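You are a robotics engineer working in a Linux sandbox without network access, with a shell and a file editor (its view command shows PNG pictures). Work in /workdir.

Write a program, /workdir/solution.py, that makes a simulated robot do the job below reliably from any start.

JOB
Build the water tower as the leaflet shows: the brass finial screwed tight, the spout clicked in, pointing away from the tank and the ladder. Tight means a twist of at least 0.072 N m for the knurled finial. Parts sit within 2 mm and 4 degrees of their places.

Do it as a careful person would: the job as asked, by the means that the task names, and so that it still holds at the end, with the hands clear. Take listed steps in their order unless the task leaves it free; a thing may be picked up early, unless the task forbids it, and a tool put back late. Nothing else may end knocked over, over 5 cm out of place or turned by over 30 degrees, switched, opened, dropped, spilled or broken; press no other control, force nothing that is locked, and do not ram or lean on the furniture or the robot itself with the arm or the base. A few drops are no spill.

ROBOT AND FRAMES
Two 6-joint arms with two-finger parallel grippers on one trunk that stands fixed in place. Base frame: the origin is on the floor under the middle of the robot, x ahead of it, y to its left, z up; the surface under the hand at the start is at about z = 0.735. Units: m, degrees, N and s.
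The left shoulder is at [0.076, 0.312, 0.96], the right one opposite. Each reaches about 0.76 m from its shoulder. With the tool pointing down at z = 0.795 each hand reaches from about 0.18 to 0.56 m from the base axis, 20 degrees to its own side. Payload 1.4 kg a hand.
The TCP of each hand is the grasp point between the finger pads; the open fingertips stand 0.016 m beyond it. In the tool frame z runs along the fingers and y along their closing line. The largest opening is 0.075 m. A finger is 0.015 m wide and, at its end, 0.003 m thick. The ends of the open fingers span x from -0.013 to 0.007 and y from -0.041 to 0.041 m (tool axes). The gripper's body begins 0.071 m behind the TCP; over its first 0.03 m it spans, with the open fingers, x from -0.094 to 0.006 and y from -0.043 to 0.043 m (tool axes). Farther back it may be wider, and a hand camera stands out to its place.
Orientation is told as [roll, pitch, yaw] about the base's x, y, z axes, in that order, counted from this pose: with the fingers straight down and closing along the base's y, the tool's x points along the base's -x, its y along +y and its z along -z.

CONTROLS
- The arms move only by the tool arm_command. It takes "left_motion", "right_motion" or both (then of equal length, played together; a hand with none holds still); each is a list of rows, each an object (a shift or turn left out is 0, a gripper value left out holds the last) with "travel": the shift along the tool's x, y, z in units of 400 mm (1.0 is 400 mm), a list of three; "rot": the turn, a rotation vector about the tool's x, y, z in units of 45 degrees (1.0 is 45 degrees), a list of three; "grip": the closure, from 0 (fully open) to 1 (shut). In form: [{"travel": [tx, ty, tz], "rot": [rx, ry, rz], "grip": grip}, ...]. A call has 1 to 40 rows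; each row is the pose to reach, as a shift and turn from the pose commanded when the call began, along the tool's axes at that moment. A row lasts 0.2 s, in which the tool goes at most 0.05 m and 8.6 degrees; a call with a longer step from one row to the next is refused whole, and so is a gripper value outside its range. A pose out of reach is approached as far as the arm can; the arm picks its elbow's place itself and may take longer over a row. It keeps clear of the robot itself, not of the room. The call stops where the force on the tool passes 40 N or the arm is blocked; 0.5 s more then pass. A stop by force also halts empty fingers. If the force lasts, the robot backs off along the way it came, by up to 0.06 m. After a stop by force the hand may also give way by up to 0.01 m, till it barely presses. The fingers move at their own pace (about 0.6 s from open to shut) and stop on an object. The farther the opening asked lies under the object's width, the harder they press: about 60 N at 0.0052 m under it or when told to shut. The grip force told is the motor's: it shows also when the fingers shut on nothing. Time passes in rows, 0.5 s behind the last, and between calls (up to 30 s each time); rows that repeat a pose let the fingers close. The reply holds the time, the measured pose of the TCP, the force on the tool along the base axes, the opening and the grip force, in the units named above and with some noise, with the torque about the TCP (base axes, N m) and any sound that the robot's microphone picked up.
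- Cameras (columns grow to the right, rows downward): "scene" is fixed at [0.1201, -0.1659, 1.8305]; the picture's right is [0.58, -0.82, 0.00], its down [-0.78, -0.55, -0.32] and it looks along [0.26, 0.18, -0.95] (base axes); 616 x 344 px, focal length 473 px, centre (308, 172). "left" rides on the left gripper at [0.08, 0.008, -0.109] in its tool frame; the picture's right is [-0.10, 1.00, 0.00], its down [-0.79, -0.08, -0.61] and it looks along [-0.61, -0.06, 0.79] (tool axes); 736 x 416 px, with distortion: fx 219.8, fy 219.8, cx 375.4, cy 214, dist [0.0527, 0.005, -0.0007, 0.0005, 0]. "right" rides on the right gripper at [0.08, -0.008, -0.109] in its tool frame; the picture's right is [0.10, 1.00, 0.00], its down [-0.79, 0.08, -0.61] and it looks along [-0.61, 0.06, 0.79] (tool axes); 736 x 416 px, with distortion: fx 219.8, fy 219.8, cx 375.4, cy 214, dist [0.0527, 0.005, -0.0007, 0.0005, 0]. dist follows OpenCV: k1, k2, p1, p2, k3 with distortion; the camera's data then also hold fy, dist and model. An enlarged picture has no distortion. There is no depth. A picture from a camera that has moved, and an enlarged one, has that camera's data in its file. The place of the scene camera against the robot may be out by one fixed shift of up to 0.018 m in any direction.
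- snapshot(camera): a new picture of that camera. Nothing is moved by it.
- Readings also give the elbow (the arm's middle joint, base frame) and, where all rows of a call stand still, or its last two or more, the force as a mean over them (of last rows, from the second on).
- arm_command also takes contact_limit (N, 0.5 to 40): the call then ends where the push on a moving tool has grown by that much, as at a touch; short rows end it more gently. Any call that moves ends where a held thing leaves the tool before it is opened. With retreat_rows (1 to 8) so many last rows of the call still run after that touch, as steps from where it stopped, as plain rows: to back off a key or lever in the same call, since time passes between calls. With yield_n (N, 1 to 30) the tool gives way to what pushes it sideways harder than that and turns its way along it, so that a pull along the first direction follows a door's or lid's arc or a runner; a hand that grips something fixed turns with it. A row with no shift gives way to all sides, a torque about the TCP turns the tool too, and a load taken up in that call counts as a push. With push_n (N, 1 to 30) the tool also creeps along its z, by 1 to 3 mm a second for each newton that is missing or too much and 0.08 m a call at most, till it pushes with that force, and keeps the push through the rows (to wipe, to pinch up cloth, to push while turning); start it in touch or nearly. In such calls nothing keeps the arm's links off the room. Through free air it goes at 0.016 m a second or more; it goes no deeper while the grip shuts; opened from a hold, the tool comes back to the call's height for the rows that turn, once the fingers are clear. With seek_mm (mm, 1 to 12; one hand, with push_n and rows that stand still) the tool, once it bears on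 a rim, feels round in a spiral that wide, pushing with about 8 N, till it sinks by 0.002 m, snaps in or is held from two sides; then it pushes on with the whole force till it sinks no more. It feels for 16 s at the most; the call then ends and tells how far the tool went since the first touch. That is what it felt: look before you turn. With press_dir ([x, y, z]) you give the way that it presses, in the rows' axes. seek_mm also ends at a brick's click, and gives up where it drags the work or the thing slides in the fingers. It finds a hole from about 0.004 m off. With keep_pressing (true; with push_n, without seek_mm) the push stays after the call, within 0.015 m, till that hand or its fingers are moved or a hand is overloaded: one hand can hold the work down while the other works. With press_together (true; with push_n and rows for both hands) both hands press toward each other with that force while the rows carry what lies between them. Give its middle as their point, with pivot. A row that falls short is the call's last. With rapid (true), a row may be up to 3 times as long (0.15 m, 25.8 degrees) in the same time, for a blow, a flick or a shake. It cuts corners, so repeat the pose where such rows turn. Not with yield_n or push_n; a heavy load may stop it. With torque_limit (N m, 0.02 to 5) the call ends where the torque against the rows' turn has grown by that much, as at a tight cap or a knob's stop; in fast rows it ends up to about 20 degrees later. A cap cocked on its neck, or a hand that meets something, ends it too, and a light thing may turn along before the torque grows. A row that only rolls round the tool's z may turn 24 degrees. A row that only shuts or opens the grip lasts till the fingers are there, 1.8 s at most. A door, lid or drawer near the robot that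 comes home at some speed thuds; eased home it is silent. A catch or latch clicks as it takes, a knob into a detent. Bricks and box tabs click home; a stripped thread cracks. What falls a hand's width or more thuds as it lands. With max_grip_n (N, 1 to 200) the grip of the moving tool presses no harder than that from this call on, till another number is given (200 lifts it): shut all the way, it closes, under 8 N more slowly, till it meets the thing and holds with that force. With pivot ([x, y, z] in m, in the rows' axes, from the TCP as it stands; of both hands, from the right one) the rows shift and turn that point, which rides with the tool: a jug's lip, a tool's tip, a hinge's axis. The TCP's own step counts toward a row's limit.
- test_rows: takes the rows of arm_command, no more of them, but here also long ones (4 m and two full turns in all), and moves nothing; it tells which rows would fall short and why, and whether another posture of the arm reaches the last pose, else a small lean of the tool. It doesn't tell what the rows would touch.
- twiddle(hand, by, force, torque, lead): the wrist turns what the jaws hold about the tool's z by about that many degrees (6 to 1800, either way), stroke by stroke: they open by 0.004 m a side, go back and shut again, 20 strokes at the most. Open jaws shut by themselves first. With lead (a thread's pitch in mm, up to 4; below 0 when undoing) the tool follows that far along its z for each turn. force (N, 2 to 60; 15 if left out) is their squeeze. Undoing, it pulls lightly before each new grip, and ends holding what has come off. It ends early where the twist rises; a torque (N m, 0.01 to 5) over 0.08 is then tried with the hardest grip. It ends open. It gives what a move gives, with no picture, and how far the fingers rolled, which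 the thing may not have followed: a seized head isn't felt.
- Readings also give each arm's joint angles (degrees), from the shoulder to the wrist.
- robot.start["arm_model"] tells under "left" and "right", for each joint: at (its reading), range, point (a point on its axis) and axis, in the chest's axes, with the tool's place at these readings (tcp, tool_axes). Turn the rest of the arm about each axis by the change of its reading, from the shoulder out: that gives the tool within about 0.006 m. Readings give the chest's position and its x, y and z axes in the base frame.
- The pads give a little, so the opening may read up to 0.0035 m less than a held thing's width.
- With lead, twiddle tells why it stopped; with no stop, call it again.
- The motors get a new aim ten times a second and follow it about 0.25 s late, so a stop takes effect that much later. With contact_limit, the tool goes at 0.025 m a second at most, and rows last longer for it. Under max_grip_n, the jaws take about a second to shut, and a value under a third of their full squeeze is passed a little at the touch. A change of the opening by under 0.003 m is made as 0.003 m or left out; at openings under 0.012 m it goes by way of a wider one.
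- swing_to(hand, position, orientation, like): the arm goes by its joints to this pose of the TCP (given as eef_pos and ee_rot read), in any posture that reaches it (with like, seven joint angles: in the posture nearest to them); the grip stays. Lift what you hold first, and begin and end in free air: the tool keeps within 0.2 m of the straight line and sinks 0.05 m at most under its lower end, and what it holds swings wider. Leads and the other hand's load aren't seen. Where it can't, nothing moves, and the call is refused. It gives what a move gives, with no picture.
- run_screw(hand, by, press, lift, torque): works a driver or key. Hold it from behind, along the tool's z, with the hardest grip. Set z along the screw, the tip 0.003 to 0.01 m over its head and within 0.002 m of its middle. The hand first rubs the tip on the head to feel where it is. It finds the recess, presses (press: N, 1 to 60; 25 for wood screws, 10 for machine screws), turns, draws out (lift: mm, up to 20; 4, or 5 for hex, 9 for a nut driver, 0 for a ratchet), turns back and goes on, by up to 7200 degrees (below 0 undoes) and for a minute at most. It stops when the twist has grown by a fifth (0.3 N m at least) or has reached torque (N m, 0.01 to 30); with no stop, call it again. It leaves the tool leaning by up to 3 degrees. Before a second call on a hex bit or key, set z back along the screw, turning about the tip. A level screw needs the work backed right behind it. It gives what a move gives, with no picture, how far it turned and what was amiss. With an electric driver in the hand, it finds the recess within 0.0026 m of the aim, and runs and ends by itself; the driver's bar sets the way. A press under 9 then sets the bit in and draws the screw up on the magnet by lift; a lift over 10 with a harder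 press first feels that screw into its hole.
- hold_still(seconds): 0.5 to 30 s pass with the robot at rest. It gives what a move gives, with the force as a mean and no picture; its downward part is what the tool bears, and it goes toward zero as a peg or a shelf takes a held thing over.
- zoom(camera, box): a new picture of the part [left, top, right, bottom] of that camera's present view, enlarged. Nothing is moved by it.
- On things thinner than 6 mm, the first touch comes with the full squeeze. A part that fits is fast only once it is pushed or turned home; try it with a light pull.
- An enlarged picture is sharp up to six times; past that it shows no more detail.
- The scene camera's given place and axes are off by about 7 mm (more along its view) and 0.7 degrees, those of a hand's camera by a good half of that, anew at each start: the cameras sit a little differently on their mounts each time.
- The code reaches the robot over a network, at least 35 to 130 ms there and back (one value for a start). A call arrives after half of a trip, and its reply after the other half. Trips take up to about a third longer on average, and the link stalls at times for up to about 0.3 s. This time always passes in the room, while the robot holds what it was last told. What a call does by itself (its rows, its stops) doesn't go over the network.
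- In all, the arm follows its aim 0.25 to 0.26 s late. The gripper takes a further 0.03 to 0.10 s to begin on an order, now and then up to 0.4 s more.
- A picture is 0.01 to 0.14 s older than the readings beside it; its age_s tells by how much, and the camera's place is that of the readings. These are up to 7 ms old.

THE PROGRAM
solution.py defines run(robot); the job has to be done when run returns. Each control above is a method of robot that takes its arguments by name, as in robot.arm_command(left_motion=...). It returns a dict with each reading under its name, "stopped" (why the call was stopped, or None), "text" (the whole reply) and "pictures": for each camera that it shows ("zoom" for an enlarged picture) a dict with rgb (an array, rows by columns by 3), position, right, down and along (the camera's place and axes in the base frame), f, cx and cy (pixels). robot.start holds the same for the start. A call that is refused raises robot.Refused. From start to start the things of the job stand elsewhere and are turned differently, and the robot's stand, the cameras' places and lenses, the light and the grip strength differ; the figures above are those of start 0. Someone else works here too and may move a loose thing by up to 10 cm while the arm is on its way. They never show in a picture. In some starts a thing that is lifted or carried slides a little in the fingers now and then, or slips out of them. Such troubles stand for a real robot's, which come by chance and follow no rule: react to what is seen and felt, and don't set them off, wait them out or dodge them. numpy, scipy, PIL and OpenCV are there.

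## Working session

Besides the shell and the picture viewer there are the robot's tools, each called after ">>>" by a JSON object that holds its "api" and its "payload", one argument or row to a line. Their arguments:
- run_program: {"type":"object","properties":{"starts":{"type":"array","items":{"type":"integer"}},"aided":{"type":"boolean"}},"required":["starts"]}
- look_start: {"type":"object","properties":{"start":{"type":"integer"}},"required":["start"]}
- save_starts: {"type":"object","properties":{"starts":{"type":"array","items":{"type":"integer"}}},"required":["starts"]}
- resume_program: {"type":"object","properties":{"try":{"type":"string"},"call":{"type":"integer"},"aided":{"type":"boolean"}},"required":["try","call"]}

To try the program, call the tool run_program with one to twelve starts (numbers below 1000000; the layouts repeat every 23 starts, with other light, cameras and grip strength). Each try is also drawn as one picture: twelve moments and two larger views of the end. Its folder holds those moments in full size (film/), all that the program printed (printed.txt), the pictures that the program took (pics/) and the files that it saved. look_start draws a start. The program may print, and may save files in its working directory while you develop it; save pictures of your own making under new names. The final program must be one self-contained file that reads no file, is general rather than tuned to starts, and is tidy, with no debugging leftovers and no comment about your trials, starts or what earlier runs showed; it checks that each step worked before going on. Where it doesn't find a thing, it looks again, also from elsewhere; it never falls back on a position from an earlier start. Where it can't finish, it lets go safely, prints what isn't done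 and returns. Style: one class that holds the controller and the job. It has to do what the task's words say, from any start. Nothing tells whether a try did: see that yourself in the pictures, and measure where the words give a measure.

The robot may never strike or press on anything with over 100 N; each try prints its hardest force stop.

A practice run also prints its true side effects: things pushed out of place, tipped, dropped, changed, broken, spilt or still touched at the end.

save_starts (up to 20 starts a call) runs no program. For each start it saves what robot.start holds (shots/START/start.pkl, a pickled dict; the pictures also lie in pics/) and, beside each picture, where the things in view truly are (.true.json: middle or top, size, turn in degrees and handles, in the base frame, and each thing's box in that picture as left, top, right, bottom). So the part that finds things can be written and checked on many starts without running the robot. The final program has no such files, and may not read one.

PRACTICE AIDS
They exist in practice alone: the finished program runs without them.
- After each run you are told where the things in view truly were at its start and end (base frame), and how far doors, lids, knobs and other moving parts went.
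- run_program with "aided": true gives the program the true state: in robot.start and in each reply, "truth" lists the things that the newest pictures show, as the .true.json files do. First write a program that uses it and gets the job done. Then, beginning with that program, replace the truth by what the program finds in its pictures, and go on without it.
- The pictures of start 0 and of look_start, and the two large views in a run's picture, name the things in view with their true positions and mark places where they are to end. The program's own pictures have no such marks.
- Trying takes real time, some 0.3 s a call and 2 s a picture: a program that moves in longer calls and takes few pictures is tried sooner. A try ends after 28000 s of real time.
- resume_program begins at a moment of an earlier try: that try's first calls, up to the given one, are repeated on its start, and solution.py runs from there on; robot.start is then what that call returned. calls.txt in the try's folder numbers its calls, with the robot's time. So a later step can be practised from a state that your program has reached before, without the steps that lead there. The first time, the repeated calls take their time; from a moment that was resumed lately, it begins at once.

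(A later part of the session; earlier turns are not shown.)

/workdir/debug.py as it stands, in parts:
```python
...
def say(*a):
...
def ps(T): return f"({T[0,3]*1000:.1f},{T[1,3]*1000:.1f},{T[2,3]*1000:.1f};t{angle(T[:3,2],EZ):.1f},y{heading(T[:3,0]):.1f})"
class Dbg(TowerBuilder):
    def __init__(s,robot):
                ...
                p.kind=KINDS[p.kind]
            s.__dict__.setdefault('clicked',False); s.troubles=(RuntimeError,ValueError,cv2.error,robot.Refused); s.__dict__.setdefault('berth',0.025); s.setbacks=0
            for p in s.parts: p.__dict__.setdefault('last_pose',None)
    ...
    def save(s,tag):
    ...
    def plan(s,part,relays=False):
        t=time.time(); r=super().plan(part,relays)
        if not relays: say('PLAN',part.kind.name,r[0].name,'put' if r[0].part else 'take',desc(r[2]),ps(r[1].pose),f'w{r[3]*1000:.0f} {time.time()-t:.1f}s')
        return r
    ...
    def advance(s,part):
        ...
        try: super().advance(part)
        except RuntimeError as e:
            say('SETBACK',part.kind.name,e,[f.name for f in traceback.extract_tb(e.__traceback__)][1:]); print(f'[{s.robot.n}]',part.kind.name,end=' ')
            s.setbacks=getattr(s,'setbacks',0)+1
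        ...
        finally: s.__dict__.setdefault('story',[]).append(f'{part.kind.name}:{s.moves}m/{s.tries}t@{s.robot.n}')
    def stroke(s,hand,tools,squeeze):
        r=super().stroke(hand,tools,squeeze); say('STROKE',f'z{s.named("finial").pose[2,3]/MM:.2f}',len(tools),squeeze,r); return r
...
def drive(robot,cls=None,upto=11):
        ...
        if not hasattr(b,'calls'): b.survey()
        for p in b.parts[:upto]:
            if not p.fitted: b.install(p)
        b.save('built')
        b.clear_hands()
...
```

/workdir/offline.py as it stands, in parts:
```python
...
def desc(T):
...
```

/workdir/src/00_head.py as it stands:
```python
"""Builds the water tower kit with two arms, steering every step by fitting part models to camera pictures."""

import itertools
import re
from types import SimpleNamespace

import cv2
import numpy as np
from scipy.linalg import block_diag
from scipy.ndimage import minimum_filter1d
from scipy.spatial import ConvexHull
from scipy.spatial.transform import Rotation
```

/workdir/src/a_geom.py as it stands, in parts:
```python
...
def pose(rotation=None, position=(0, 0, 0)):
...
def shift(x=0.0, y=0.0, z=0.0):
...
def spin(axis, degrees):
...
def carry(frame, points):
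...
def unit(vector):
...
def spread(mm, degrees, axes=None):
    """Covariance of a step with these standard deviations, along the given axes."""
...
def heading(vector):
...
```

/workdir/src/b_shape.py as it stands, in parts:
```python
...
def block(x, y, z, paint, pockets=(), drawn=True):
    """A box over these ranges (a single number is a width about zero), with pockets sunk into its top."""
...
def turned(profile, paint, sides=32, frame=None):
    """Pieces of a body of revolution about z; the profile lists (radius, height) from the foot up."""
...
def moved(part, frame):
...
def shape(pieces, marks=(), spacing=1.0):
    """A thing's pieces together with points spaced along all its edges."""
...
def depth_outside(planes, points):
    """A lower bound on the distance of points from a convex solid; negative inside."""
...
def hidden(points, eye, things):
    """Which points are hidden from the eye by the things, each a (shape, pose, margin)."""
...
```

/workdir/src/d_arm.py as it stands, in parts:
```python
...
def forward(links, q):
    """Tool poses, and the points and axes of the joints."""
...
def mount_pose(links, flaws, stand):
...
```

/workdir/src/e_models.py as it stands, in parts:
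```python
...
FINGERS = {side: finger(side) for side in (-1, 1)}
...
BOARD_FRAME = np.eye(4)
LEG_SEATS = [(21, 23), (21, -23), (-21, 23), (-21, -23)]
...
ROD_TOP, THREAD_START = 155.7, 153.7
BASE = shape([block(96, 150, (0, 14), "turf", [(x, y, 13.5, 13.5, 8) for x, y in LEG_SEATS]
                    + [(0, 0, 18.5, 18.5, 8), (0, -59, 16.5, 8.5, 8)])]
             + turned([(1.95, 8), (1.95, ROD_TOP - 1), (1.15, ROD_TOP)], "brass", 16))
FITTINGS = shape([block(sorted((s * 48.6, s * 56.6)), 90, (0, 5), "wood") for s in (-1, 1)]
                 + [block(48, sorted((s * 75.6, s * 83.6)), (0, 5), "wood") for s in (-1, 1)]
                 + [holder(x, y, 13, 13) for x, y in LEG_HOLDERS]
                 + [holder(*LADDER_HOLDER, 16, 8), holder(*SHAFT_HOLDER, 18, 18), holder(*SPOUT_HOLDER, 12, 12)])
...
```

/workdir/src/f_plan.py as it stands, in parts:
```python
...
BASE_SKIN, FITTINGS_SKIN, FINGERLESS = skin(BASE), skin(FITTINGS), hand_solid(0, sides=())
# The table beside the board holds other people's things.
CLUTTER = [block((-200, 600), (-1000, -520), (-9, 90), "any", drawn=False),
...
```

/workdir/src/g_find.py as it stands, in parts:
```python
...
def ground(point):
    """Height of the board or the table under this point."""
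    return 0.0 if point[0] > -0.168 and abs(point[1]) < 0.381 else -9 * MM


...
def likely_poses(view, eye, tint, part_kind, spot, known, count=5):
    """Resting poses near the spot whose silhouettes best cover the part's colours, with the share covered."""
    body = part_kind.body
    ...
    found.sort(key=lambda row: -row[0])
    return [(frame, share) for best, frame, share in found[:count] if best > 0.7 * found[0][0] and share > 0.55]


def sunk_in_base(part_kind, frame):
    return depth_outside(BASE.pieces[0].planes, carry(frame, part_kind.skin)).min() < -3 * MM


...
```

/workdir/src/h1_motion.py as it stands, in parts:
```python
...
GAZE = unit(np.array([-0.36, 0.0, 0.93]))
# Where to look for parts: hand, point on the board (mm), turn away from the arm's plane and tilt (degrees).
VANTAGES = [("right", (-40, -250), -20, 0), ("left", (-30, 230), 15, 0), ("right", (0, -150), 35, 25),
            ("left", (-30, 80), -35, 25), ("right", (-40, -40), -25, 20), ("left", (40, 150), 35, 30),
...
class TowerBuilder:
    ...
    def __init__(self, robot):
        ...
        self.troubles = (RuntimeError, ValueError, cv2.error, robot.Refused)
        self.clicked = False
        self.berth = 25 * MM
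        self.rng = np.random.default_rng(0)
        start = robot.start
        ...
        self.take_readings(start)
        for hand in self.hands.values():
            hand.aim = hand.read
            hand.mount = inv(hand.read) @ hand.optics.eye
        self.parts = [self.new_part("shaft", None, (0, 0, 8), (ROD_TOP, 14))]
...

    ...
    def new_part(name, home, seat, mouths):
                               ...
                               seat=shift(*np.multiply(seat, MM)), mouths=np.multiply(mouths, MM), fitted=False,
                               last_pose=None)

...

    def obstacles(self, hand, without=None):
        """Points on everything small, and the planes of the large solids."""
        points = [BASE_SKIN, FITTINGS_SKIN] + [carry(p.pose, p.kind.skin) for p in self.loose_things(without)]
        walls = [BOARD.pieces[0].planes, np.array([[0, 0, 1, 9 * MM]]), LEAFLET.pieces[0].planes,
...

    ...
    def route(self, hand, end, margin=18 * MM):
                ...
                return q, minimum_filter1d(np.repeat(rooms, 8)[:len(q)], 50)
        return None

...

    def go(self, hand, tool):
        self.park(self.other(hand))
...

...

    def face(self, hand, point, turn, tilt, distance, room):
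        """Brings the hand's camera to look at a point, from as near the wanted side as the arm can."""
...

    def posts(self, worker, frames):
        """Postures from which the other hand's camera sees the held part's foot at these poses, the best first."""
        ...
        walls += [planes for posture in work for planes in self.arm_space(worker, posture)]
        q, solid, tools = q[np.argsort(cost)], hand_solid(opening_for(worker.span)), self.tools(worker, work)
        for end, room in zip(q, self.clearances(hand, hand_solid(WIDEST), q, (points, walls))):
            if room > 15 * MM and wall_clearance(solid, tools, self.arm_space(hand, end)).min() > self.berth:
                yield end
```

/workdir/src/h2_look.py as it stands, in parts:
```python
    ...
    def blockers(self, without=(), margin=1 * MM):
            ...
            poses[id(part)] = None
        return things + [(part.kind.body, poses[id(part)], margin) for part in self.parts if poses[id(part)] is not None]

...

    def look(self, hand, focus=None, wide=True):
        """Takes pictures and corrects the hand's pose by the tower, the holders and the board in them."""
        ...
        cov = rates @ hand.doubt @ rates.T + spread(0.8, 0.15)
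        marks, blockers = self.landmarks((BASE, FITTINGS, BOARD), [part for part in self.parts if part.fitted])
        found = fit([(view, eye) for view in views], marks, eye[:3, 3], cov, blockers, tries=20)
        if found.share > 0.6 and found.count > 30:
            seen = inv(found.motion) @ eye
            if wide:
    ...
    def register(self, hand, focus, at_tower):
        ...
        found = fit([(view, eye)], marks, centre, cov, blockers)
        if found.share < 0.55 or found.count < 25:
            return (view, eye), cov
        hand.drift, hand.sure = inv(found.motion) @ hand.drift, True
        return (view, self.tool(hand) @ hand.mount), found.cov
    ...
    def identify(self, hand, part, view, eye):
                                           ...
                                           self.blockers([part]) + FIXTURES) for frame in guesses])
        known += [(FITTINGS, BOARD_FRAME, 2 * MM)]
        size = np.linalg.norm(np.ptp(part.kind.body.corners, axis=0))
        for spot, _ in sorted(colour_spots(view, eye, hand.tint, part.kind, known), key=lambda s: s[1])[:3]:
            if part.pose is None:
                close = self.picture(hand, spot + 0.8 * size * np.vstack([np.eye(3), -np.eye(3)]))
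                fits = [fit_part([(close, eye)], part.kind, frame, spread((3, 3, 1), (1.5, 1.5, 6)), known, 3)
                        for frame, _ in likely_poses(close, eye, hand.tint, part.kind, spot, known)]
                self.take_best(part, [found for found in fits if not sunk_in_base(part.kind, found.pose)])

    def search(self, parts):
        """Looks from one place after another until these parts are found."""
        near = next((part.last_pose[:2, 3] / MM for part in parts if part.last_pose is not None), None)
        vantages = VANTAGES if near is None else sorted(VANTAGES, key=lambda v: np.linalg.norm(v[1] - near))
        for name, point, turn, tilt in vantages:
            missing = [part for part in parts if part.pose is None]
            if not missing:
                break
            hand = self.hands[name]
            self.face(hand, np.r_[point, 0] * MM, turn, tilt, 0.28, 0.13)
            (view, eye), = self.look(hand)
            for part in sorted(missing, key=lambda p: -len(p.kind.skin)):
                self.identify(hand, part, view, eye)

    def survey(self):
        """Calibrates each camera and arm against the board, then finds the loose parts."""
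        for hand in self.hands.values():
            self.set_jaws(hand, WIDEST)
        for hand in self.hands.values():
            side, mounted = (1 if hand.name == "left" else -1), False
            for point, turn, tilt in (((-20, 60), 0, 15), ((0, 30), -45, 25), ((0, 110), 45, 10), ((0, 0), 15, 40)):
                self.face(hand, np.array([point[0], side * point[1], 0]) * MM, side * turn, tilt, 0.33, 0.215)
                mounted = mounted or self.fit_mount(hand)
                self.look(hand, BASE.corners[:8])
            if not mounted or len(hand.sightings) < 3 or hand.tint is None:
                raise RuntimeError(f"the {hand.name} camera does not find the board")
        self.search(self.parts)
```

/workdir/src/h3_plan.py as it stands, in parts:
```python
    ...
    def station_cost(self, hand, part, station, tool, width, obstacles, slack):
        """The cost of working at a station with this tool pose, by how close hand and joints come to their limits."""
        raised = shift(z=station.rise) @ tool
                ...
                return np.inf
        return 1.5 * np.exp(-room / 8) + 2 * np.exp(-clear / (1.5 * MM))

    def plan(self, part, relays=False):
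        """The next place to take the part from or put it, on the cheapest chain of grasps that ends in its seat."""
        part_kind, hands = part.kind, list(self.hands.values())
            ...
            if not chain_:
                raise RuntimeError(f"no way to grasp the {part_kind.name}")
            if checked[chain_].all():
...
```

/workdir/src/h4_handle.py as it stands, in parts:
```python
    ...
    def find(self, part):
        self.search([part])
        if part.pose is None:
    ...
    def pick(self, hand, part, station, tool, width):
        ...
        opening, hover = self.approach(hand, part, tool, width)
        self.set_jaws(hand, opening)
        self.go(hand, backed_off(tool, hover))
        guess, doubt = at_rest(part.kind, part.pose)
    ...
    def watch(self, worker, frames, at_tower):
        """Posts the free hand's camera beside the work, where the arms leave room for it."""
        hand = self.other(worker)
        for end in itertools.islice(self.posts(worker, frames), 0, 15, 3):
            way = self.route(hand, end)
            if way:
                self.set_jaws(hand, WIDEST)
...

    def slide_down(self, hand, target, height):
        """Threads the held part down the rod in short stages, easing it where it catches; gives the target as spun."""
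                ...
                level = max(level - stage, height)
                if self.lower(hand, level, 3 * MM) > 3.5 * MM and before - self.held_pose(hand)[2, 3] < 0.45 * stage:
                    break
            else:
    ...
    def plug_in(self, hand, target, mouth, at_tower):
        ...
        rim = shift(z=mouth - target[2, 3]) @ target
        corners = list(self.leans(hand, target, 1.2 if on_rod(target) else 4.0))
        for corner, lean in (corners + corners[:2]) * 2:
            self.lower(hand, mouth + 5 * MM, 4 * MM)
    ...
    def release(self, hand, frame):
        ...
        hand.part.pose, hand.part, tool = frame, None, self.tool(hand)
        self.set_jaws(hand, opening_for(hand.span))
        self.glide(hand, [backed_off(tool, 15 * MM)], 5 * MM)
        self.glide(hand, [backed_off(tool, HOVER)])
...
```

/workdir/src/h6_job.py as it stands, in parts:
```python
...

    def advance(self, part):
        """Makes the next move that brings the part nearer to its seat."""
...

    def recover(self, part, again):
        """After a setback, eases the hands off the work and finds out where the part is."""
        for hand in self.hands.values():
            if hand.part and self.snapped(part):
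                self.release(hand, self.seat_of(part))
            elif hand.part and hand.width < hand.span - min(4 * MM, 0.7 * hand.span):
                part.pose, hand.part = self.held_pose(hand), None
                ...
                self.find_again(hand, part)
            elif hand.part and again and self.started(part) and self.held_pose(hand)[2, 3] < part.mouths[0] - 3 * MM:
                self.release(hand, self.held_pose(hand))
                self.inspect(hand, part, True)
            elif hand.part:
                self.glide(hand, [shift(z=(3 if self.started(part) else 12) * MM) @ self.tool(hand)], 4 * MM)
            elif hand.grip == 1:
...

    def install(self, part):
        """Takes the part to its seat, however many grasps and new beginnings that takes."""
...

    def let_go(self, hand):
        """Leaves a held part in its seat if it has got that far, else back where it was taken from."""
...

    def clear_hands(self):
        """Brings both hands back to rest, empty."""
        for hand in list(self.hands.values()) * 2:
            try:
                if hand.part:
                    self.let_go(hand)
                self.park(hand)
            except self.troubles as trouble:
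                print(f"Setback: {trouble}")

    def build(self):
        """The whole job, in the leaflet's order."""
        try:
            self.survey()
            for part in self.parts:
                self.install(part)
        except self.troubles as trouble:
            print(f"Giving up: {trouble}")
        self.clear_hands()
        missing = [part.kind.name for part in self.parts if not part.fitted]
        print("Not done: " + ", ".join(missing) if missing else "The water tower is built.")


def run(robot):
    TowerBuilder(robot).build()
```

```bash
cd /workdir && python3 - <<'E'
import re
def sub(f,a,b,n=1):
    t=open(f).read(); assert t.count(a)>=1,(f,a); assert n!=1 or t.count(a)==1,(f,a,t.count(a)); open(f,'w').write(t.replace(a,b))
f='src/h1_motion.py'
t=open(f).read()
i=t.index('VANTAGES = '); j=t.index('\n\n\nclass')
t=t[:i]+'''VANTAGES = [("right", (-90, -200), -15, 0), ("left", (-40, 260), 45, 0), ("right", (-40, -140), 15, 0),
            ("left", (20, 320), -45, 0), ("right", (70, -200), -15, 0), ("left", (-40, 260), -15, 0),
            ("right", (-40, -80), -45, 0), ("right", (-90, -380), -45, 20), ("left", (20, 260), 45, 0),
            ("left", (-90, 200), 45, 20), ("right", (-40, -320), 45, 0), ("left", (-40, 380), 45, 0),
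            ("right", (-40, -260), -45, 0), ("left", (20, 140), -15, 0)]'''+t[j:]
open(f,'w').write(t)
sub(f,'''        self.clicked = False
        self.berth = 25 * MM
''','''        self.clicked, self.alarmed = False, False
        self.berth, self.poorest = 145 * MM, 0.45
        self.base = BOARD_FRAME
''')
sub(f,'''                               last_pose=None)''','''                               last_pose=None, moves=0)''')
sub(f,'''points = [BASE_SKIN, FITTINGS_SKIN] + [carry(p.pose, p.kind.skin) for p in self.loose_things(without)]''',
'''points = [carry(self.base, BASE_SKIN), FITTINGS_SKIN] + [carry(p.pose, p.kind.skin) for p in self.loose_things(without)]''')
sub(f,'''    def obstacles(self, hand, without=None):''','''    def skeleton(self, hand, q):
        """Points along the middle of the arm and the hand in these postures."""
        joints = carry(mount_pose(hand.links, hand.flaws, self.stand), forward(hand.links, q)[1])
        ends = (self.tools(hand, q) @ np.array([[-0.045, 0, -0.07, 1], [0, 0, 0, 1]]).T).transpose(0, 2, 1)[..., :3]
        knots = np.concatenate([joints[:, 1:5], ends], axis=1)
        return np.linspace(knots[:, :-1], knots[:, 1:], 8).reshape(-1, 3)

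    def obstacles(self, hand, without=None):''')
t=open(f).read()
i=t.index('    def face('); j=t.index('    def posts(')
t=t[:i]+'''    def face(self, hand, point, turn, tilt, distance, height):
        """Brings the hand's camera to look at a point, from as near the wanted side as it can; tells whether it could."""
        self.park(self.other(hand))
        azimuth = heading(point - carry(self.stand, hand.links.points[0])) + turn
        options = sorted(itertools.product(range(-90, 91, 15), range(-20, 50, 10), (1, 1.15, 1.3, 1.5)),
                         key=lambda o: abs(o[0]) + 2 * abs(o[1]) + 150 * (o[2] - 1))
        q = self.joints(hand, [self.gazing(hand, point, azimuth + a, tilt + t, distance * d) for a, t, d in options])
        q = q[(joint_room(hand.links, q) > 5) & (self.tools(hand, np.nan_to_num(q))[:, 2, 3] > height)]
        rooms = self.clearances(hand, self.loaded(hand), q, self.obstacles(hand)) if len(q) else ()
        for end in itertools.islice((end for end, room in zip(q, rooms) if room > 15 * MM), 0, 12, 4):
            way = self.route(hand, end) or self.route(hand, end, 9 * MM)
            if way:
                self.travel(hand, way)
                return True
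        return False

'''+t[j:]
open(f,'w').write(t)
sub(f,'''        q, solid, tools = q[np.argsort(cost)], hand_solid(opening_for(worker.span)), self.tools(worker, work)
        for end, room in zip(q, self.clearances(hand, hand_solid(WIDEST), q, (points, walls))):
            if room > 15 * MM and wall_clearance(solid, tools, self.arm_space(hand, end)).min() > self.berth:
                yield end''','''        q, solid, tools = q[np.argsort(cost)], hand_solid(opening_for(worker.span)), self.tools(worker, work)
        bones = KDTree(self.skeleton(worker, work))
        for end, room in zip(q, self.clearances(hand, hand_solid(WIDEST), q, (points, walls))):
            if (min(room, wall_clearance(solid, tools, self.arm_space(hand, end)).min()) > 15 * MM
                    and bones.query(self.skeleton(hand, end[None]))[0].min() > self.berth):
                yield end''')
sub('src/00_head.py','import ConvexHull','import ConvexHull, KDTree')

f='src/h2_look.py'
sub(f,'''        return things + [(part.kind.body, poses[id(part)], margin) for part in self.parts if poses[id(part)] is not None]''',
'''        return things + [(part.kind.body, poses[id(part)], margin if part.fitted or self.holder(part) else 3 * MM)
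                         for part in self.parts if poses[id(part)] is not None]''')
sub(f,'''    def look(self, hand, focus=None, wide=True):''','''    def look(self, hand, focus=None, wide=True):''')
sub(f,'''        marks, blockers = self.landmarks((BASE, FITTINGS, BOARD), [part for part in self.parts if part.fitted])
''','''        marks, blockers = self.landmarks((BASE, FITTINGS, BOARD), [part for part in self.parts if part.fitted])
        if self.alarmed:
            marks, blockers = marks[1:3], self.blockers() + [(BASE, self.base, 0.0)]
''')
sub(f,'''        if found.share < 0.55 or found.count < 25:
            return (view, eye), cov
''','''        if at_tower and found.share < self.poorest and found.count > 60 and not self.alarmed:
            self.alarmed = True
            raise RuntimeError("the tower does not look as it should")
        if found.share < 0.55 or found.count < 25:
            return (view, eye), cov
''')
t=open(f).read()
i=t.index('        known += [(FITTINGS'); 
t=t[:i]+'''        known += [(FITTINGS, BOARD_FRAME, 2 * MM)]
        size, fallen = np.linalg.norm(np.ptp(part.kind.body.corners, axis=0)), part.last_pose is not None
        # A part that has been lost may lie on the base, or lean on something.
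        masks = [(ROD, *k[1:]) if k[0] is BASE and fallen and "green" not in part.kind.paints else k for k in known]
        doubts = [(spread((3, 3, 1), (1.5, 1.5, 6)), 3)] + [(spread(4, 8), 8)] * fallen
        for spot, _ in sorted(colour_spots(view, eye, hand.tint, part.kind, masks), key=lambda s: s[1])[:3]:
            if part.pose is None:
                close = self.picture(hand, spot + 0.8 * size * np.vstack([np.eye(3), -np.eye(3)]))
                frames = likely_poses(close, eye, hand.tint, part.kind, spot, masks)
                for doubt, tries in doubts:
                    if part.pose is None:
                        fits = [fit_part([(close, eye)], part.kind, frame, doubt, known, tries) for frame in frames]
                        self.take_best(part, [found for found in fits if not sunk(part.kind, found.pose)])

    def search(self, parts, scatter):
        """Looks from one place after another, each strayed from by this many millimetres, until the parts are found."""
        vantages = VANTAGES
        for near in [part.last_pose[:2, 3] / MM for part in parts if part.last_pose is not None][:1]:
            vantages = sorted([("left" if near[1] > 0 else "right", near, turn, 10) for turn in (-25, 35)] + VANTAGES,
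                              key=lambda vantage: np.linalg.norm(vantage[1] - near))
        for name, point, turn, tilt in vantages:
            hand, missing = self.hands[name], [part for part in parts if part.pose is None]
            stray = self.rng.normal(0, scatter, 3)
            if missing and self.face(hand, np.r_[point + stray[:2], 0] * MM, turn + stray[2] / 2, tilt, 0.28, 0.13):
                (view, eye), = self.look(hand)
                for part in sorted(missing, key=lambda p: -len(p.kind.skin)):
                    self.identify(hand, part, view, eye)

    def survey(self):
        """Calibrates each camera and arm against the board, then finds the loose parts."""
        for hand in self.hands.values():
            self.set_jaws(hand, WIDEST)
        for hand in self.hands.values():
            side, mounted = (1 if hand.name == "left" else -1), False
            for point, turn, tilt in SIGHTINGS:
                if len(hand.sightings) > 3 and mounted and hand.tint is not None:
                    break
                if self.face(hand, np.array([point[0], side * point[1], 0]) * MM, side * turn, tilt, 0.33, 0.215):
                    mounted = mounted or self.fit_mount(hand)
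                    self.look(hand, BASE.corners[:8])
            if len(hand.sightings) < 3 or hand.tint is None:
                raise RuntimeError(f"the {hand.name} camera does not find the board")
        self.search(self.parts, 0)
'''
open(f,'w').write(t)
sub('src/h1_motion.py','''# Where to look for parts''','''# Where a hand looks to calibrate itself: point toward its own side (mm), turn away from the arm's plane and tilt (degrees).
SIGHTINGS = [((-20, 60), 0, 15), ((0, 30), -45, 25), ((0, 110), 45, 10), ((0, 0), 15, 40), ((-40, 90), 20, 0),
             ((0, 70), -20, 35), ((-30, 20), -30, 10), ((20, 80), 30, 25)]
# Where to look for parts''')
sub('src/h1_motion.py','''# Where to look for parts: hand, point on the board (mm), turn away from the arm's plane and tilt (degrees).''','''# Where to look for parts: hand, point, turn and tilt.''')
sub('src/h4_handle.py','self.search([part])','self.search([part], 20)')
f='src/g_find.py'
sub(f,'''    """Height of the board or the table under this point."""
''','''    """Height of the base, the board or the table under this point."""
    if abs(point[0]) < 0.048 and abs(point[1]) < 0.075:
        return 14 * MM
''')
sub(f,'''def sunk_in_base(part_kind, frame):
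    return depth_outside(BASE.pieces[0].planes, carry(frame, part_kind.skin)).min() < -3 * MM''','''def sunk(part_kind, frame):
    """Whether the part would reach into the base or the board at this pose."""
    return min(depth_outside(body.pieces[0].planes, carry(frame, part_kind.skin)).min() for body in (BASE, BOARD)) < -3.5 * MM''')
sub(f,'''whose silhouettes best cover the part's colours, with the share covered."""''','''whose silhouettes best cover the part's colours."""''')
sub(f,'''    return [(frame, share) for best''','''    return [frame for best''')
sub('src/e_models.py','''BASE = shape([block(96, 150, (0, 14), "turf", [(x, y, 13.5, 13.5, 8) for x, y in LEG_SEATS]
                    + [(0, 0, 18.5, 18.5, 8), (0, -59, 16.5, 8.5, 8)])]
             + turned([(1.95, 8), (1.95, ROD_TOP - 1), (1.15, ROD_TOP)], "brass", 16))''','''ROD = shape(turned([(1.95, 8), (1.95, ROD_TOP - 1), (1.15, ROD_TOP)], "brass", 16))
BASE = shape([block(96, 150, (0, 14), "turf", [(x, y, 13.5, 13.5, 8) for x, y in LEG_SEATS]
                    + [(0, 0, 18.5, 18.5, 8), (0, -59, 16.5, 8.5, 8)])] + ROD.pieces)''')

f='src/h3_plan.py'
sub(f,'''        return 1.5 * np.exp(-room / 8) + 2 * np.exp(-clear / (1.5 * MM))''','''        things = [(p.kind.body, p.pose, 3 * MM) for p in self.loose_things(part) if not station.seat]
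        unseen = max(hidden(around[0][len(points)::4], (t @ hand.mount)[:3, 3], things).mean() for t in free[::2])
        return 1.5 * np.exp(-room / 8) + 2 * np.exp(-clear / (1.5 * MM)) + 8 * max(unseen - 0.25, 0)''')
sub(f,'''by how close hand and joints come to their limits."""''','''by the room for hand and joints and the camera's view."""''')
sub(f,'''on the cheapest chain of grasps that ends in its seat."""''','''on the cheapest chain of grasps to its seat, if any."""''')
sub(f,'''                raise RuntimeError(f"no way to grasp the {part_kind.name}")''','''                return None''')

f='src/h4_handle.py'
sub(f,'''    def slide_down(self, hand, target, height):''','''    def jiggle(self, hand):
        """Rubs the held part to and fro, bearing lightly on what has stopped it; tells whether it has then dropped."""
        height, aim = self.held_pose(hand)[2, 3], self.aimed(hand)
        aim = shift(z=height - 4.5 * MM - (aim @ hand.hold)[2, 3]) @ aim
        petals = [2.2 * MM * np.sin(2 * t) * np.array([np.cos(t), np.sin(t)]) for t in np.linspace(0, 2 * np.pi, 25)]
        self.glide(hand, [shift(*aside) @ aim for aside in petals])
        return self.held_pose(hand)[2, 3] < height - 2 * MM

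    def slide_down(self, hand, target, height):''')
sub(f,'''                if self.lower(hand, level, 3 * MM) > 3.5 * MM and before - self.held_pose(hand)[2, 3] < 0.45 * stage:
                    break''','''                caught = self.lower(hand, level, 3 * MM) > 3.5 * MM and before - self.held_pose(hand)[2, 3] < 0.45 * stage
                if caught and not self.jiggle(hand):
                    break''')
sub(f,'''        corners = list(self.leans(hand, target, 1.2 if on_rod(target) else 4.0))
''','''        corners = list(self.leans(hand, target, 1.2))[::-1] if on_rod(target) else list(self.leans(hand, target, 4.0))
''')

open('src/h5_nudge.py','w').write('''    # ------------------------------------------------------------ putting things right

    def shove(self, start, end, reach, obstacles):
        """Sets closed fingertips down at 'start' and moves them to 'end'; they bear up to 'reach' above their lowest point."""
        way, options = unit(end - start), []
        for hand, azimuth, tilt in itertools.product([h for h in self.hands.values() if not h.part],
                                                     range(0, 360, 15), (0, 15, 30, 45)):
            tips = carry(leaning(azimuth, tilt), FINGERTIPS)
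            low = tips[tips[:, 2] < tips[:, 2].min() + reach]
            lead = np.r_[low[:, :2].mean(0), tips[:, 2].min()] + way * ((low - low.mean(0)) @ way).max()
            first, last = (shift(*(point - lead)) @ leaning(azimuth, tilt) for point in (start, end))
            tools = [backed_off(first, HOVER), shift(z=12 * MM) @ first, first, last, shift(*(12 * MM * EZ - 3 * MM * way)) @ last]
            q = self.joints(hand, tools + [backed_off(last, HOVER)])
            room = joint_room(hand.links, q).min()
            if room > 4:
                clear = min(self.clearances(hand, hand_solid(0), q, obstacles))
                options.append((np.exp(-room / 8) + 3 * np.exp(-clear / (2 * MM)) + np.ptp(low[:, :2], axis=0).max() / (30 * MM),
                                clear, hand, tools))
        _, clear, hand, tools = min(options, key=lambda option: option[0], default=(0, 0, None, None))
        if clear < 0.3 * MM:
            raise RuntimeError("the fingers find no room to push")
        self.set_jaws(hand, 0.0, 15.0)
        self.go(hand, tools[0])
        self.look(hand)
        self.glide(hand, tools[1:2])
        self.trim(hand, tools[1], 0.8 * MM)
        self.glide(hand, [shift(z=-12 * MM) @ self.aimed(hand)], 2 * MM)
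        self.glide(hand, [shift(*(end - start)) @ self.aimed(hand)] * 2, 2 * MM)
        self.glide(hand, [tools[4], backed_off(tools[3], HOVER)], 4 * MM)
        self.set_jaws(hand, WIDEST)
        return hand

    def dislodge(self, part):
        """Drags a part that cannot be grasped where it lies, by a fingertip on its top, toward more room."""
        obstacles, own = self.obstacles(None, part), carry(part.pose, part.kind.skin)[:, :2]
        near = KDTree(obstacles[0][:, :2])

        def merit(way):
            rooms = [near.query(own + share * way)[0].min() for share in np.linspace(0, 1, 7)]
            outside = np.abs(own.mean(0) + way - (-0.015, 0)) - (0.11, 0.33)
            return min(rooms[-1], 40 * MM) + 3 * min(rooms) - np.maximum(outside, 0).sum() + self.rng.normal(0, 3 * MM)

        way = max((length * MM * np.array([np.cos(t), np.sin(t)]) for length in (25, 45) for t in np.arange(24) * 15 * DEG),
                  key=merit)
        corners = carry(part.pose, max(part.kind.body.pieces, key=lambda p: np.ptp(p.corners, axis=0).prod()).corners)
        start = np.r_[corners[:, :2].mean(0), corners[:, 2].max() - 4.5 * MM]
        hand = self.shove(start, start + np.r_[way, 0], 1 * MM, obstacles)
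        part.pose = shift(*way) @ part.pose
        self.find_again(hand, part)

    def see_base(self):
        """Measures where the base stands on the board, and gives the pictures of the tower."""
        hands = sorted((hand for hand in self.hands.values() if not hand.part), key=lambda hand: hand.parked)
        fitted = [part for part in self.parts if part.fitted]
        for (turn, tilt), hand in itertools.product(((0, 25), (-40, 30), (40, 15)), hands):
            if self.face(hand, 30 * MM * EZ, turn, tilt, 0.3, 0.2):
                views = self.look(hand, carry(self.base, BASE.corners * (1.4, 1.3, 1)))[-1:]
                found = fit(views, [(BASE, self.base)] + [(p.kind.body, p.pose) for p in fitted], self.base[:3, 3],
                            spread((8, 8, 2), (2, 2, 5)), self.blockers(fitted), tries=30)
                if found.share > 0.6:
                    self.move_base(found.motion @ self.base)
                    return views
        raise RuntimeError("the tower's base is not to be seen")

    def move_base(self, frame):
        for part in self.parts:
            if part.fitted:
                part.pose = frame @ inv(self.base) @ part.pose
        self.base = frame

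    def push_base(self):
        """Pushes the base toward its place between the stops, at the point of its sides that does the most good."""
        gyration = 47 * MM
        wanted = gap(self.base, BOARD_FRAME)[[0, 1, 5]] * (1, 1, gyration)
        pushes = []
        for (normal, along, half, length), sign, share in itertools.product(((EX, EY, 48, 75), (EY, EX, 75, 48)), (-1, 1),
                                                                           (-0.8, -0.4, 0, 0.4, 0.8)):
            point = carry(self.base, (along * share * length - sign * normal * half + 10 * EZ) * MM)
            way = unit(self.base[:3, :3] @ normal * (sign, sign, 0))
            effect = np.r_[way[:2], np.cross(point - self.base[:3, 3], way)[2] / gyration]
            pushes.append((wanted @ unit(effect), point, way, wanted @ effect))
        _, point, way, distance = max(pushes, key=lambda push: push[0])
        points, walls = self.obstacles(None)
        points = points[depth_outside(moved(BASE.pieces[0], self.base).planes, points) > 1 * MM]
        point[2] = max(point[2] - 2 * MM, 8 * MM)
        self.shove(point - 6 * MM * way, point + (distance + 1 * MM) * way, 6 * MM, (points, walls))

    def review(self):
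        """Looks the tower over: puts its base back if it has left the stops, and finds parts that have come out."""
        alarmed, self.alarmed = self.alarmed, True
        for pushes in range(9):
            views = self.see_base()
            error = gap(self.base, BOARD_FRAME)
            if np.linalg.norm(error[:2]) < 2.2 * MM and abs(error[2]) < 2 * MM and np.linalg.norm(error[3:]) < 2 * DEG:
                break
            self.push_base()
        else:
            raise RuntimeError("the base does not go back between its stops")
        free = ("ladder",) if self.named("deck").fitted else ("leg",)
        lost = [part for part in self.parts if part.fitted and part.kind.name in free and 0 < fit_part(
            views, part.kind, part.pose, spread(0.6, 1), self.blockers([part]) + FIXTURES).share < 0.55]
        self.move_base(BOARD_FRAME)
        self.alarmed, self.poorest = False, self.poorest - 0.15 * (alarmed and not pushes and not lost)
        for part in lost:
            part.fitted, part.last_pose, part.pose = False, part.seat, None
        for part in lost:
            self.find(part)
''')
sub('src/f_plan.py','''# The table beside the board''','''FINGERTIPS = np.vstack([np.linspace(tip[:, None], tip, 12).reshape(-1, 3) for tip in (f.pieces[0].corners for f in FINGERS.values())])
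# The table beside the board''')

f='src/h6_job.py'
t=open(f).read()
i=t.index('    def advance('); j=t.index('    def recover(')
t=t[:i]+'''    def next_part(self):
        """The first part that is not seated, or one of its kind that is in hand already."""
        missing = [part for part in self.parts if not part.fitted]
        return next((part for part in missing if part.kind is missing[0].kind and self.holder(part)), next(iter(missing), None))

    def advance(self, part):
        """Makes the next move that brings the part nearer to its seat."""
        hand = next((hand for hand in self.hands.values() if hand.part), None)
        if self.alarmed and not (hand and self.started(hand.part)):
            self.review()
        elif hand and hand.part is not part:
            self.let_go(hand)
        elif part.pose is None:
            self.find(part)
        elif hand and self.started(part):
            target = least_spun(part.kind, self.seat_of(part), self.held_pose(hand))
            self.set_down(hand, part, self.stations(part, False)[0], target)
        elif part.kind.name == "finial" and self.started(part):
            self.screw(part)
        else:
            step = self.plan(part)
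            if step and hand:
                self.put(hand, part, *step[1:3])
            elif step:
                self.pick(step[0], part, *step[1:])
            elif hand:
                self.let_go(hand)
            else:
                self.dislodge(part)

'''+t[j:]
i=t.index('    def install('); j=t.index('    def let_go(')
t=t[:i]+'''    def attempt(self, action, *args):
        """Carries out an action, and tells whether it went through without a setback."""
        try:
            action(*args)
        except self.troubles as trouble:
            print(f"Setback: {trouble}")
            return False
        return True

    def install(self, part):
        """Works on the part, through regrasps and new beginnings, until it is seated or an earlier one needs care."""
        setbacks = 0
        while self.next_part() is part:
            part.moves += 1
            if part.moves > 40:
                raise RuntimeError(f"the {part.kind.name} could not be fitted")
            setbacks = 0 if self.attempt(self.advance, part) else setbacks + 1
            if setbacks:
                self.attempt(self.recover, setbacks > 1)

'''+t[j:]
i=t.index('    def clear_hands(')
t=t[:i]+'''    def clear_hands(self):
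        """Brings both hands back to rest, empty."""
        for hand in list(self.hands.values()) * 2:
            if not hand.part or self.attempt(self.let_go, hand):
                self.attempt(self.park, hand)

    def assemble(self):
        """Installs the parts in the leaflet's order, looking the tower over before the deck goes on and at the end."""
        while self.next_part():
            self.install(self.next_part())
            if self.next_part() in (None, self.named("deck")):
                self.attempt(self.review)

    def build(self):
        if any(self.attempt(self.survey) for _ in range(3)):
            self.attempt(self.assemble)
        self.clear_hands()
        missing = [part.kind.name for part in self.parts if not part.fitted]
        print("Not done: " + ", ".join(missing) if missing else "The water tower is built.")


def run(robot):
    TowerBuilder(robot).build()
'''
t=t.replace('''    def recover(self, part, again):''','''    def recover(self, again):''').replace('''        for hand in self.hands.values():
            if hand.part and self.snapped(part):''','''        for hand in self.hands.values():
            part = hand.part
            if hand.part and self.snapped(part):''')
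t=t.replace("if hand.part and self.snapped(part)","if part and self.snapped(part)").replace("elif hand.part and hand.width","elif part and hand.width").replace("elif hand.part and again","elif part and again").replace("            elif hand.part:\n                self.glide(hand, [shift(z=(3","            elif part:\n                self.glide(hand, [shift(z=(3")
open(f,'w').write(t)
E
grep -n "in (None" src/h6_job.py; cat src/d_arm.py | sed -n 1,128p
```

```text
91:            if self.next_part() in (None, self.named("deck")):
# ---------------------------------------------------------------- the arm's chain
# Joint vectors and poses come in batches here: q is (n, 6), poses are (n, 4, 4).

JOINTS = [0, 1, 3, 4, 5, 6]
# How far the links may lie from their readings: mount (6), joint zeros (6), flange (6), sag under gravity (4).
FLAW_MEAN = np.r_[np.zeros(18), 0.5, 0.6, 5.0, 3.7] * DEG
FLAW_SIGMA = np.r_[np.full(3, 25 * MM), 1.2 * DEG, 1.2 * DEG, 2 * DEG, np.array([0.5, 0.7, 0.7, 3, 3, 3]) * DEG,
                   np.full(3, 0.7 * MM), np.full(3, 0.25 * DEG), np.array([0.25, 0.35, 1.5, 2]) * DEG]

STIFFNESS = np.array([400, 400, 300, 45, 30, 30])


def turns_about(axis, angles):
    cross = skew(axis)
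    return np.eye(3) + np.sin(angles)[:, None, None] * cross + (1 - np.cos(angles))[:, None, None] * cross @ cross


def signed_angle(a, b, axis):
    return np.arctan2(np.cross(a, b) @ axis, (a * b).sum(-1) - (a @ axis) * (b @ axis))


def chain(model, chest):
    """The joint axes of one arm in the robot's frame."""
    points = np.array(model["point"])[JOINTS] + chest
    axes = unit(np.array(model["axis"])[JOINTS])
    home = pose(square_up(np.array(model["tool_axes"]).T), np.add(model["tcp"], chest))
    along = np.linalg.lstsq(np.c_[axes[4], -axes[5]], points[5] - points[4], rcond=None)[0]
    return SimpleNamespace(points=points, axes=axes, home=home, wrist=points[4] + along[0] * axes[4],
                           at=np.array(model["at"])[JOINTS] * DEG, limits=np.array(model["range"])[JOINTS] * DEG)


def forward(links, q):
    """Tool poses, and the points and axes of the joints."""
    q = np.atleast_2d(q)
    turn, place = np.tile(np.eye(3), (len(q), 1, 1)), np.zeros((len(q), 3))
    points, axes = [], []
    for point, axis, angles in zip(links.points, links.axes, (q - links.at).T):
        points.append(turn @ point + place)
        axes.append(turn @ axis)
        turn = turn @ turns_about(axis, angles)
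        place = points[-1] - turn @ point
    tools = np.tile(np.eye(4), (len(q), 1, 1))
    tools[:, :3, :3], tools[:, :3, 3] = turn, place
    return tools @ links.home, np.stack(points, 1), np.stack(axes, 1)


def backward(links, tools):
    """Joint angles for tool poses; NaN where the arm is too short."""
    motion = tools @ inv(links.home)
    points, axes = links.points, links.axes
    out = np.cross(axes[1], EZ)
    wrist = motion[:, :3, :3] @ links.wrist + motion[:, :3, 3] - points[0]
    yaw = signed_angle(out, wrist, axes[0])
    undo = turns_about(axes[0], -yaw)
    turn = undo @ motion[:, :3, :3]
    pitch = signed_angle(axes[5], turn @ axes[5], axes[1])
    undo_pitch = turns_about(axes[1], -pitch)
    turn = undo_pitch @ turn
    reach = np.einsum("nij,nj->ni", undo, wrist) + points[0] - (links.wrist - points[3]) @ undo_pitch - points[1]
    upper, fore = points[2] - points[1], points[3] - points[2]
    a, b, c = np.linalg.norm(upper), np.linalg.norm(fore), np.linalg.norm(reach, axis=1)
    cosine = (c * c - a * a - b * b) / (2 * a * b)
    bend = np.arccos(np.where(np.abs(cosine) <= 1, cosine, np.nan))
    shoulder = signed_angle(upper, reach, axes[1]) - np.arctan2(b * np.sin(bend), a + b * np.cos(bend))
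    elbow = bend - signed_angle(upper, fore, axes[1])
    q = links.at + np.c_[yaw, shoulder, elbow, pitch - shoulder - elbow, signed_angle(axes[5], turn @ axes[5], axes[4]),
                         -signed_angle(axes[4], axes[4] @ turn, axes[5])]
    middle = links.limits.mean(1)
    return middle + wrap(q - middle, 2 * np.pi)


def sag_loads(links, q):
    """Gravity's leverage on the four joints that give way under it."""
    tools, points, axes = forward(links, q)
    hand = points[:, 3] + 0.1 * tools[:, :3, 2]
    masses = [[(0.6, points[:, 2]), (1.0, points[:, 3]), (0.7, hand)], [(1.0, points[:, 3]), (0.7, hand)],
              [(1.0, hand)], [(1.0, hand)]]
    return np.stack([sum(m * (np.cross(p - points[:, j], -EZ) * axes[:, j]).sum(1) for m, p in load)
                     for j, load in enumerate(masses, 1)], 1)


def link_angles(links, flaws, q):
    return q + flaws[6:12] + np.pad(sag_loads(links, q) * flaws[18:], ((0, 0), (1, 1)))


def mount_pose(links, flaws, stand):
    shoulder = pose(None, links.points[0])
    return nudge(stand @ shoulder, flaws[:6]) @ inv(shoulder)


def true_tools(links, flaws, stand, q):
    """Where the tool really is on the board for these joint readings; stand is the robot's pose on the board."""
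    tools = forward(links, link_angles(links, flaws, np.atleast_2d(q)))[0]
    return mount_pose(links, flaws, stand) @ tools @ nudge(np.eye(4), flaws[12:18])


def joint_readings(links, flaws, stand, tools):
    """The joint readings at which the tool really has these poses on the board."""
    real = backward(links, inv(mount_pose(links, flaws, stand)) @ tools @ inv(nudge(np.eye(4), flaws[12:18])))
    q = real - flaws[6:12]
    return q + real - link_angles(links, flaws, q)


def gaps(frames, targets):
    turns = Rotation.from_matrix(targets[:, :3, :3] @ frames[:, :3, :3].transpose(0, 2, 1)).as_rotvec()
    return np.c_[targets[:, :3, 3] - frames[:, :3, 3], turns]


def flaw_rates(links, flaws, stand, q, mount):
    """Poses of a camera at 'mount' on the tool, and their change with each flaw."""
    eyes = true_tools(links, flaws, stand, q) @ mount
    rates = [gaps(eyes, true_tools(links, flaws + 1e-5 * e, stand, q) @ mount) / 1e-5 for e in np.eye(len(flaws))]
    return eyes, np.stack(rates, 2)


def calibrate(links, flaws, stand, mount, sightings):
    """The flaws that best explain the sightings, each (joint readings, seen camera pose, covariance)."""
    q, seen, covs = (np.array(column) for column in zip(*sightings))
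    trust = np.linalg.inv(covs + spread(0.45, 0.08))
    known = np.diag(FLAW_SIGMA ** -2.0)
    for round_ in range(4):
        eyes, rates = flaw_rates(links, flaws, stand, q, mount)
        miss = gaps(eyes, seen)
        doubt = np.einsum("ni,nij,nj->n", miss, trust, miss) if round_ else np.zeros(len(q))
        pulls = rates.transpose(0, 2, 1) @ trust / (1 + doubt / 25)[:, None, None]
        info = known + (pulls @ rates).sum(0)
        flaws = flaws + np.linalg.solve(info, np.einsum("nij,nj->i", pulls, miss) + known @ (FLAW_MEAN - flaws))
    return flaws, np.linalg.inv(info)
```

```bash
cd /workdir && cat > sub.py <<'E'
def sub(f,a,b,n=1):
    t=open(f).read(); assert t.count(a)>=1,(f,a); assert n!=1 or t.count(a)==1,(f,a,t.count(a)); open(f,'w').write(t.replace(a,b))
def cut(f,a,b,new):
    t=open(f).read(); i=t.index(a); j=len(t) if b is None else t.index(b,i); open(f,'w').write(t[:i]+new+t[j:])
E
python3 - <<'E'
from sub import *
sub('src/h6_job.py','if self.next_part() in (None, self.named("deck")):','if not self.next_part() or self.next_part() is self.named("deck"):')
f='src/h5_nudge.py'
sub(f,'''        self.set_jaws(hand, 0.0, 15.0)
        self.go(hand, tools[0])''','''        self.ready_jaws(hand, 0.0)
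        self.go(hand, tools[0])''')
sub(f,'''        self.set_jaws(hand, WIDEST)
        return hand''','''        self.set_jaws(hand, opening_for(0))
        return hand''')
sub(f,'''                    return views
        raise RuntimeError("the tower's base is not to be seen")''','''                    return views
        self.alarmed, self.poorest = False, self.poorest - 0.15
        raise RuntimeError("the tower's base is not to be seen")''')
sub('src/h1_motion.py','''    def go(self, hand, tool):''','''    def ready_jaws(self, hand, opening):
        """Sets the empty jaws for the next task, at rest if they might touch something here."""
        obstacles = self.obstacles(hand)
        if any(next(self.clearances(hand, hand_solid(width), hand.q[None], obstacles)) < 4 * MM
               for width in np.linspace(hand.width, opening, 7)[1:]):
            self.park(hand)
        self.set_jaws(hand, opening)

    def go(self, hand, tool):''')
sub('src/h4_handle.py','''        self.set_jaws(hand, opening)
        self.go(hand, backed_off(tool, hover))''','''        self.ready_jaws(hand, opening)
        self.go(hand, backed_off(tool, hover))''')
sub('src/h4_handle.py','''        hand = self.other(worker)
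        for end in''','''        hand = self.other(worker)
        if hand.width < WIDEST - 4 * MM:
            self.ready_jaws(hand, WIDEST)
        for end in''')
sub('src/h4_handle.py','''                self.set_jaws(hand, WIDEST)
                self.travel(hand, way)''','''                self.travel(hand, way)''')
sub('src/h5_fasten.py','''        self.set_jaws(hand, opening_for(hand.span))
        self.go(''','''        self.ready_jaws(hand, opening_for(hand.span))
        self.go(''')
f='debug.py'
sub(f,"s.__dict__.setdefault('berth',0.025); s.setbacks=0","s.berth=max(s.__dict__.get('berth',0),0.145); s.setbacks=0; s.story=[]\n            for k,v in dict(alarmed=False,poorest=0.45,base=np.eye(4)).items(): s.__dict__.setdefault(k,v)\n            for p in s.parts: p.__dict__.setdefault('moves',0)")
sub(f,"if not relays: say('PLAN'","if r is None: say('PLAN none',part.kind.name)\n        elif not relays: say('PLAN'")
sub(f,"        except RuntimeError as e:\n            say('SETBACK'","        except s.troubles as e:\n            say('SETBACK'")
cut(f,"        for p in b.parts[:upto]:","        b.save('built')","        b.assemble()\n")
sub(f,"    def stroke(s,hand","""    def jiggle(s,hand):
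        r=super().jiggle(hand); say('JIGGLE',r); return r
    def move_base(s,frame): say('BASE',ps(frame)); super().move_base(frame)
    def shove(s,a,b,*k): say('SHOVE',(a/MM).round(1),(b/MM).round(1)); return super().shove(a,b,*k)
    def stroke(s,hand""")
E
cat > t42.py <<'E'
from t20 import *
import debug
def load2(f):
    b=load(f); b.berth=0.145
    for k,v in dict(alarmed=False,poorest=0.45,base=np.eye(4)).items(): b.__dict__.setdefault(k,v)
    return b
class Stop(Exception): pass
def stop(h,*a): print('hand',h.name); 
if __name__=='__main__':
    b=load2('runs/024_start22/states/0822_spout.pkl'); p=b.named('spout')
    b.ready_jaws=stop
    def go(h,T): print(desc(T),T[:3,3]/MM); raise Stop
    b.go=go
    sh=b.shove
    def shove(a,c,*k): print('shove',a/MM,c/MM); return sh(a,c,*k)
    b.shove=shove
    t=time.time(); print(b.plan(p),ps(p.pose))
    try: b.dislodge(p)
    except Stop: print(time.time()-t)
    b=load2('runs/024_start11/states/0302_leg.pkl'); b.ready_jaws=stop; b.go=go; sh=b.shove; b.shove=shove
    for B in (shift(-0.018,0.003,0.002)@spin(EZ,4),shift(0.01,0.003,0.002)@spin(EZ,-4),shift(0,0.02),shift(0,-0.02),spin(EZ,10)):
        b.move_base(B); t=time.time()
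        try: b.push_base()
        except Stop: print(time.time()-t)
        except RuntimeError as e: print(e)
    for n in ('0184_leg','0071_shaft'):
        b=load2(f'runs/024_start11/states/{n}.pkl'); h=[h for h in b.hands.values() if h.part][0]
        t=time.time(); hh,st,T,w=b.plan(h.part); tg=T@h.hold
        print(n,len(list(b.posts(h,[shift(z=st.mouths[0]+0.003-tg[2,3])@tg,tg]))),time.time()-t)
E
python3 t42.py
```

```text
None (52.8,84.0,7.4;t89.8,y88.8)
shove [40.318 84.041  9.706] [ 79.29  106.541   9.706]
hand left
az-30/t45 [17.228 94.735 66.766]
3.559217929840088
shove [-71.868  -0.767  10.   ] [-47.182   0.959  10.   ]
hand left
az0/t45 [-101.171   -1.111   67.06 ]
0.14849638938903809
shove [65.961 29.16  10.   ] [47.146 30.476 10.   ]
hand left
az-60/t45 [60.239 49.827 67.06 ]
0.11466670036315918
shove [  0. 101.   8.] [ 0. 74.  8.]
hand left
az0/t45 [-24.387 105.023  65.06 ]
0.16338753700256348
shove [   0. -101.    8.] [  0. -74.   8.]
the fingers find no room to push
shove [ 63.599 -49.711   8.   ] [ 46.392 -52.745   8.   ]
the fingers find no room to push
0184_leg 0 0.7221143245697021
0071_shaft 17 0.7065691947937012
```

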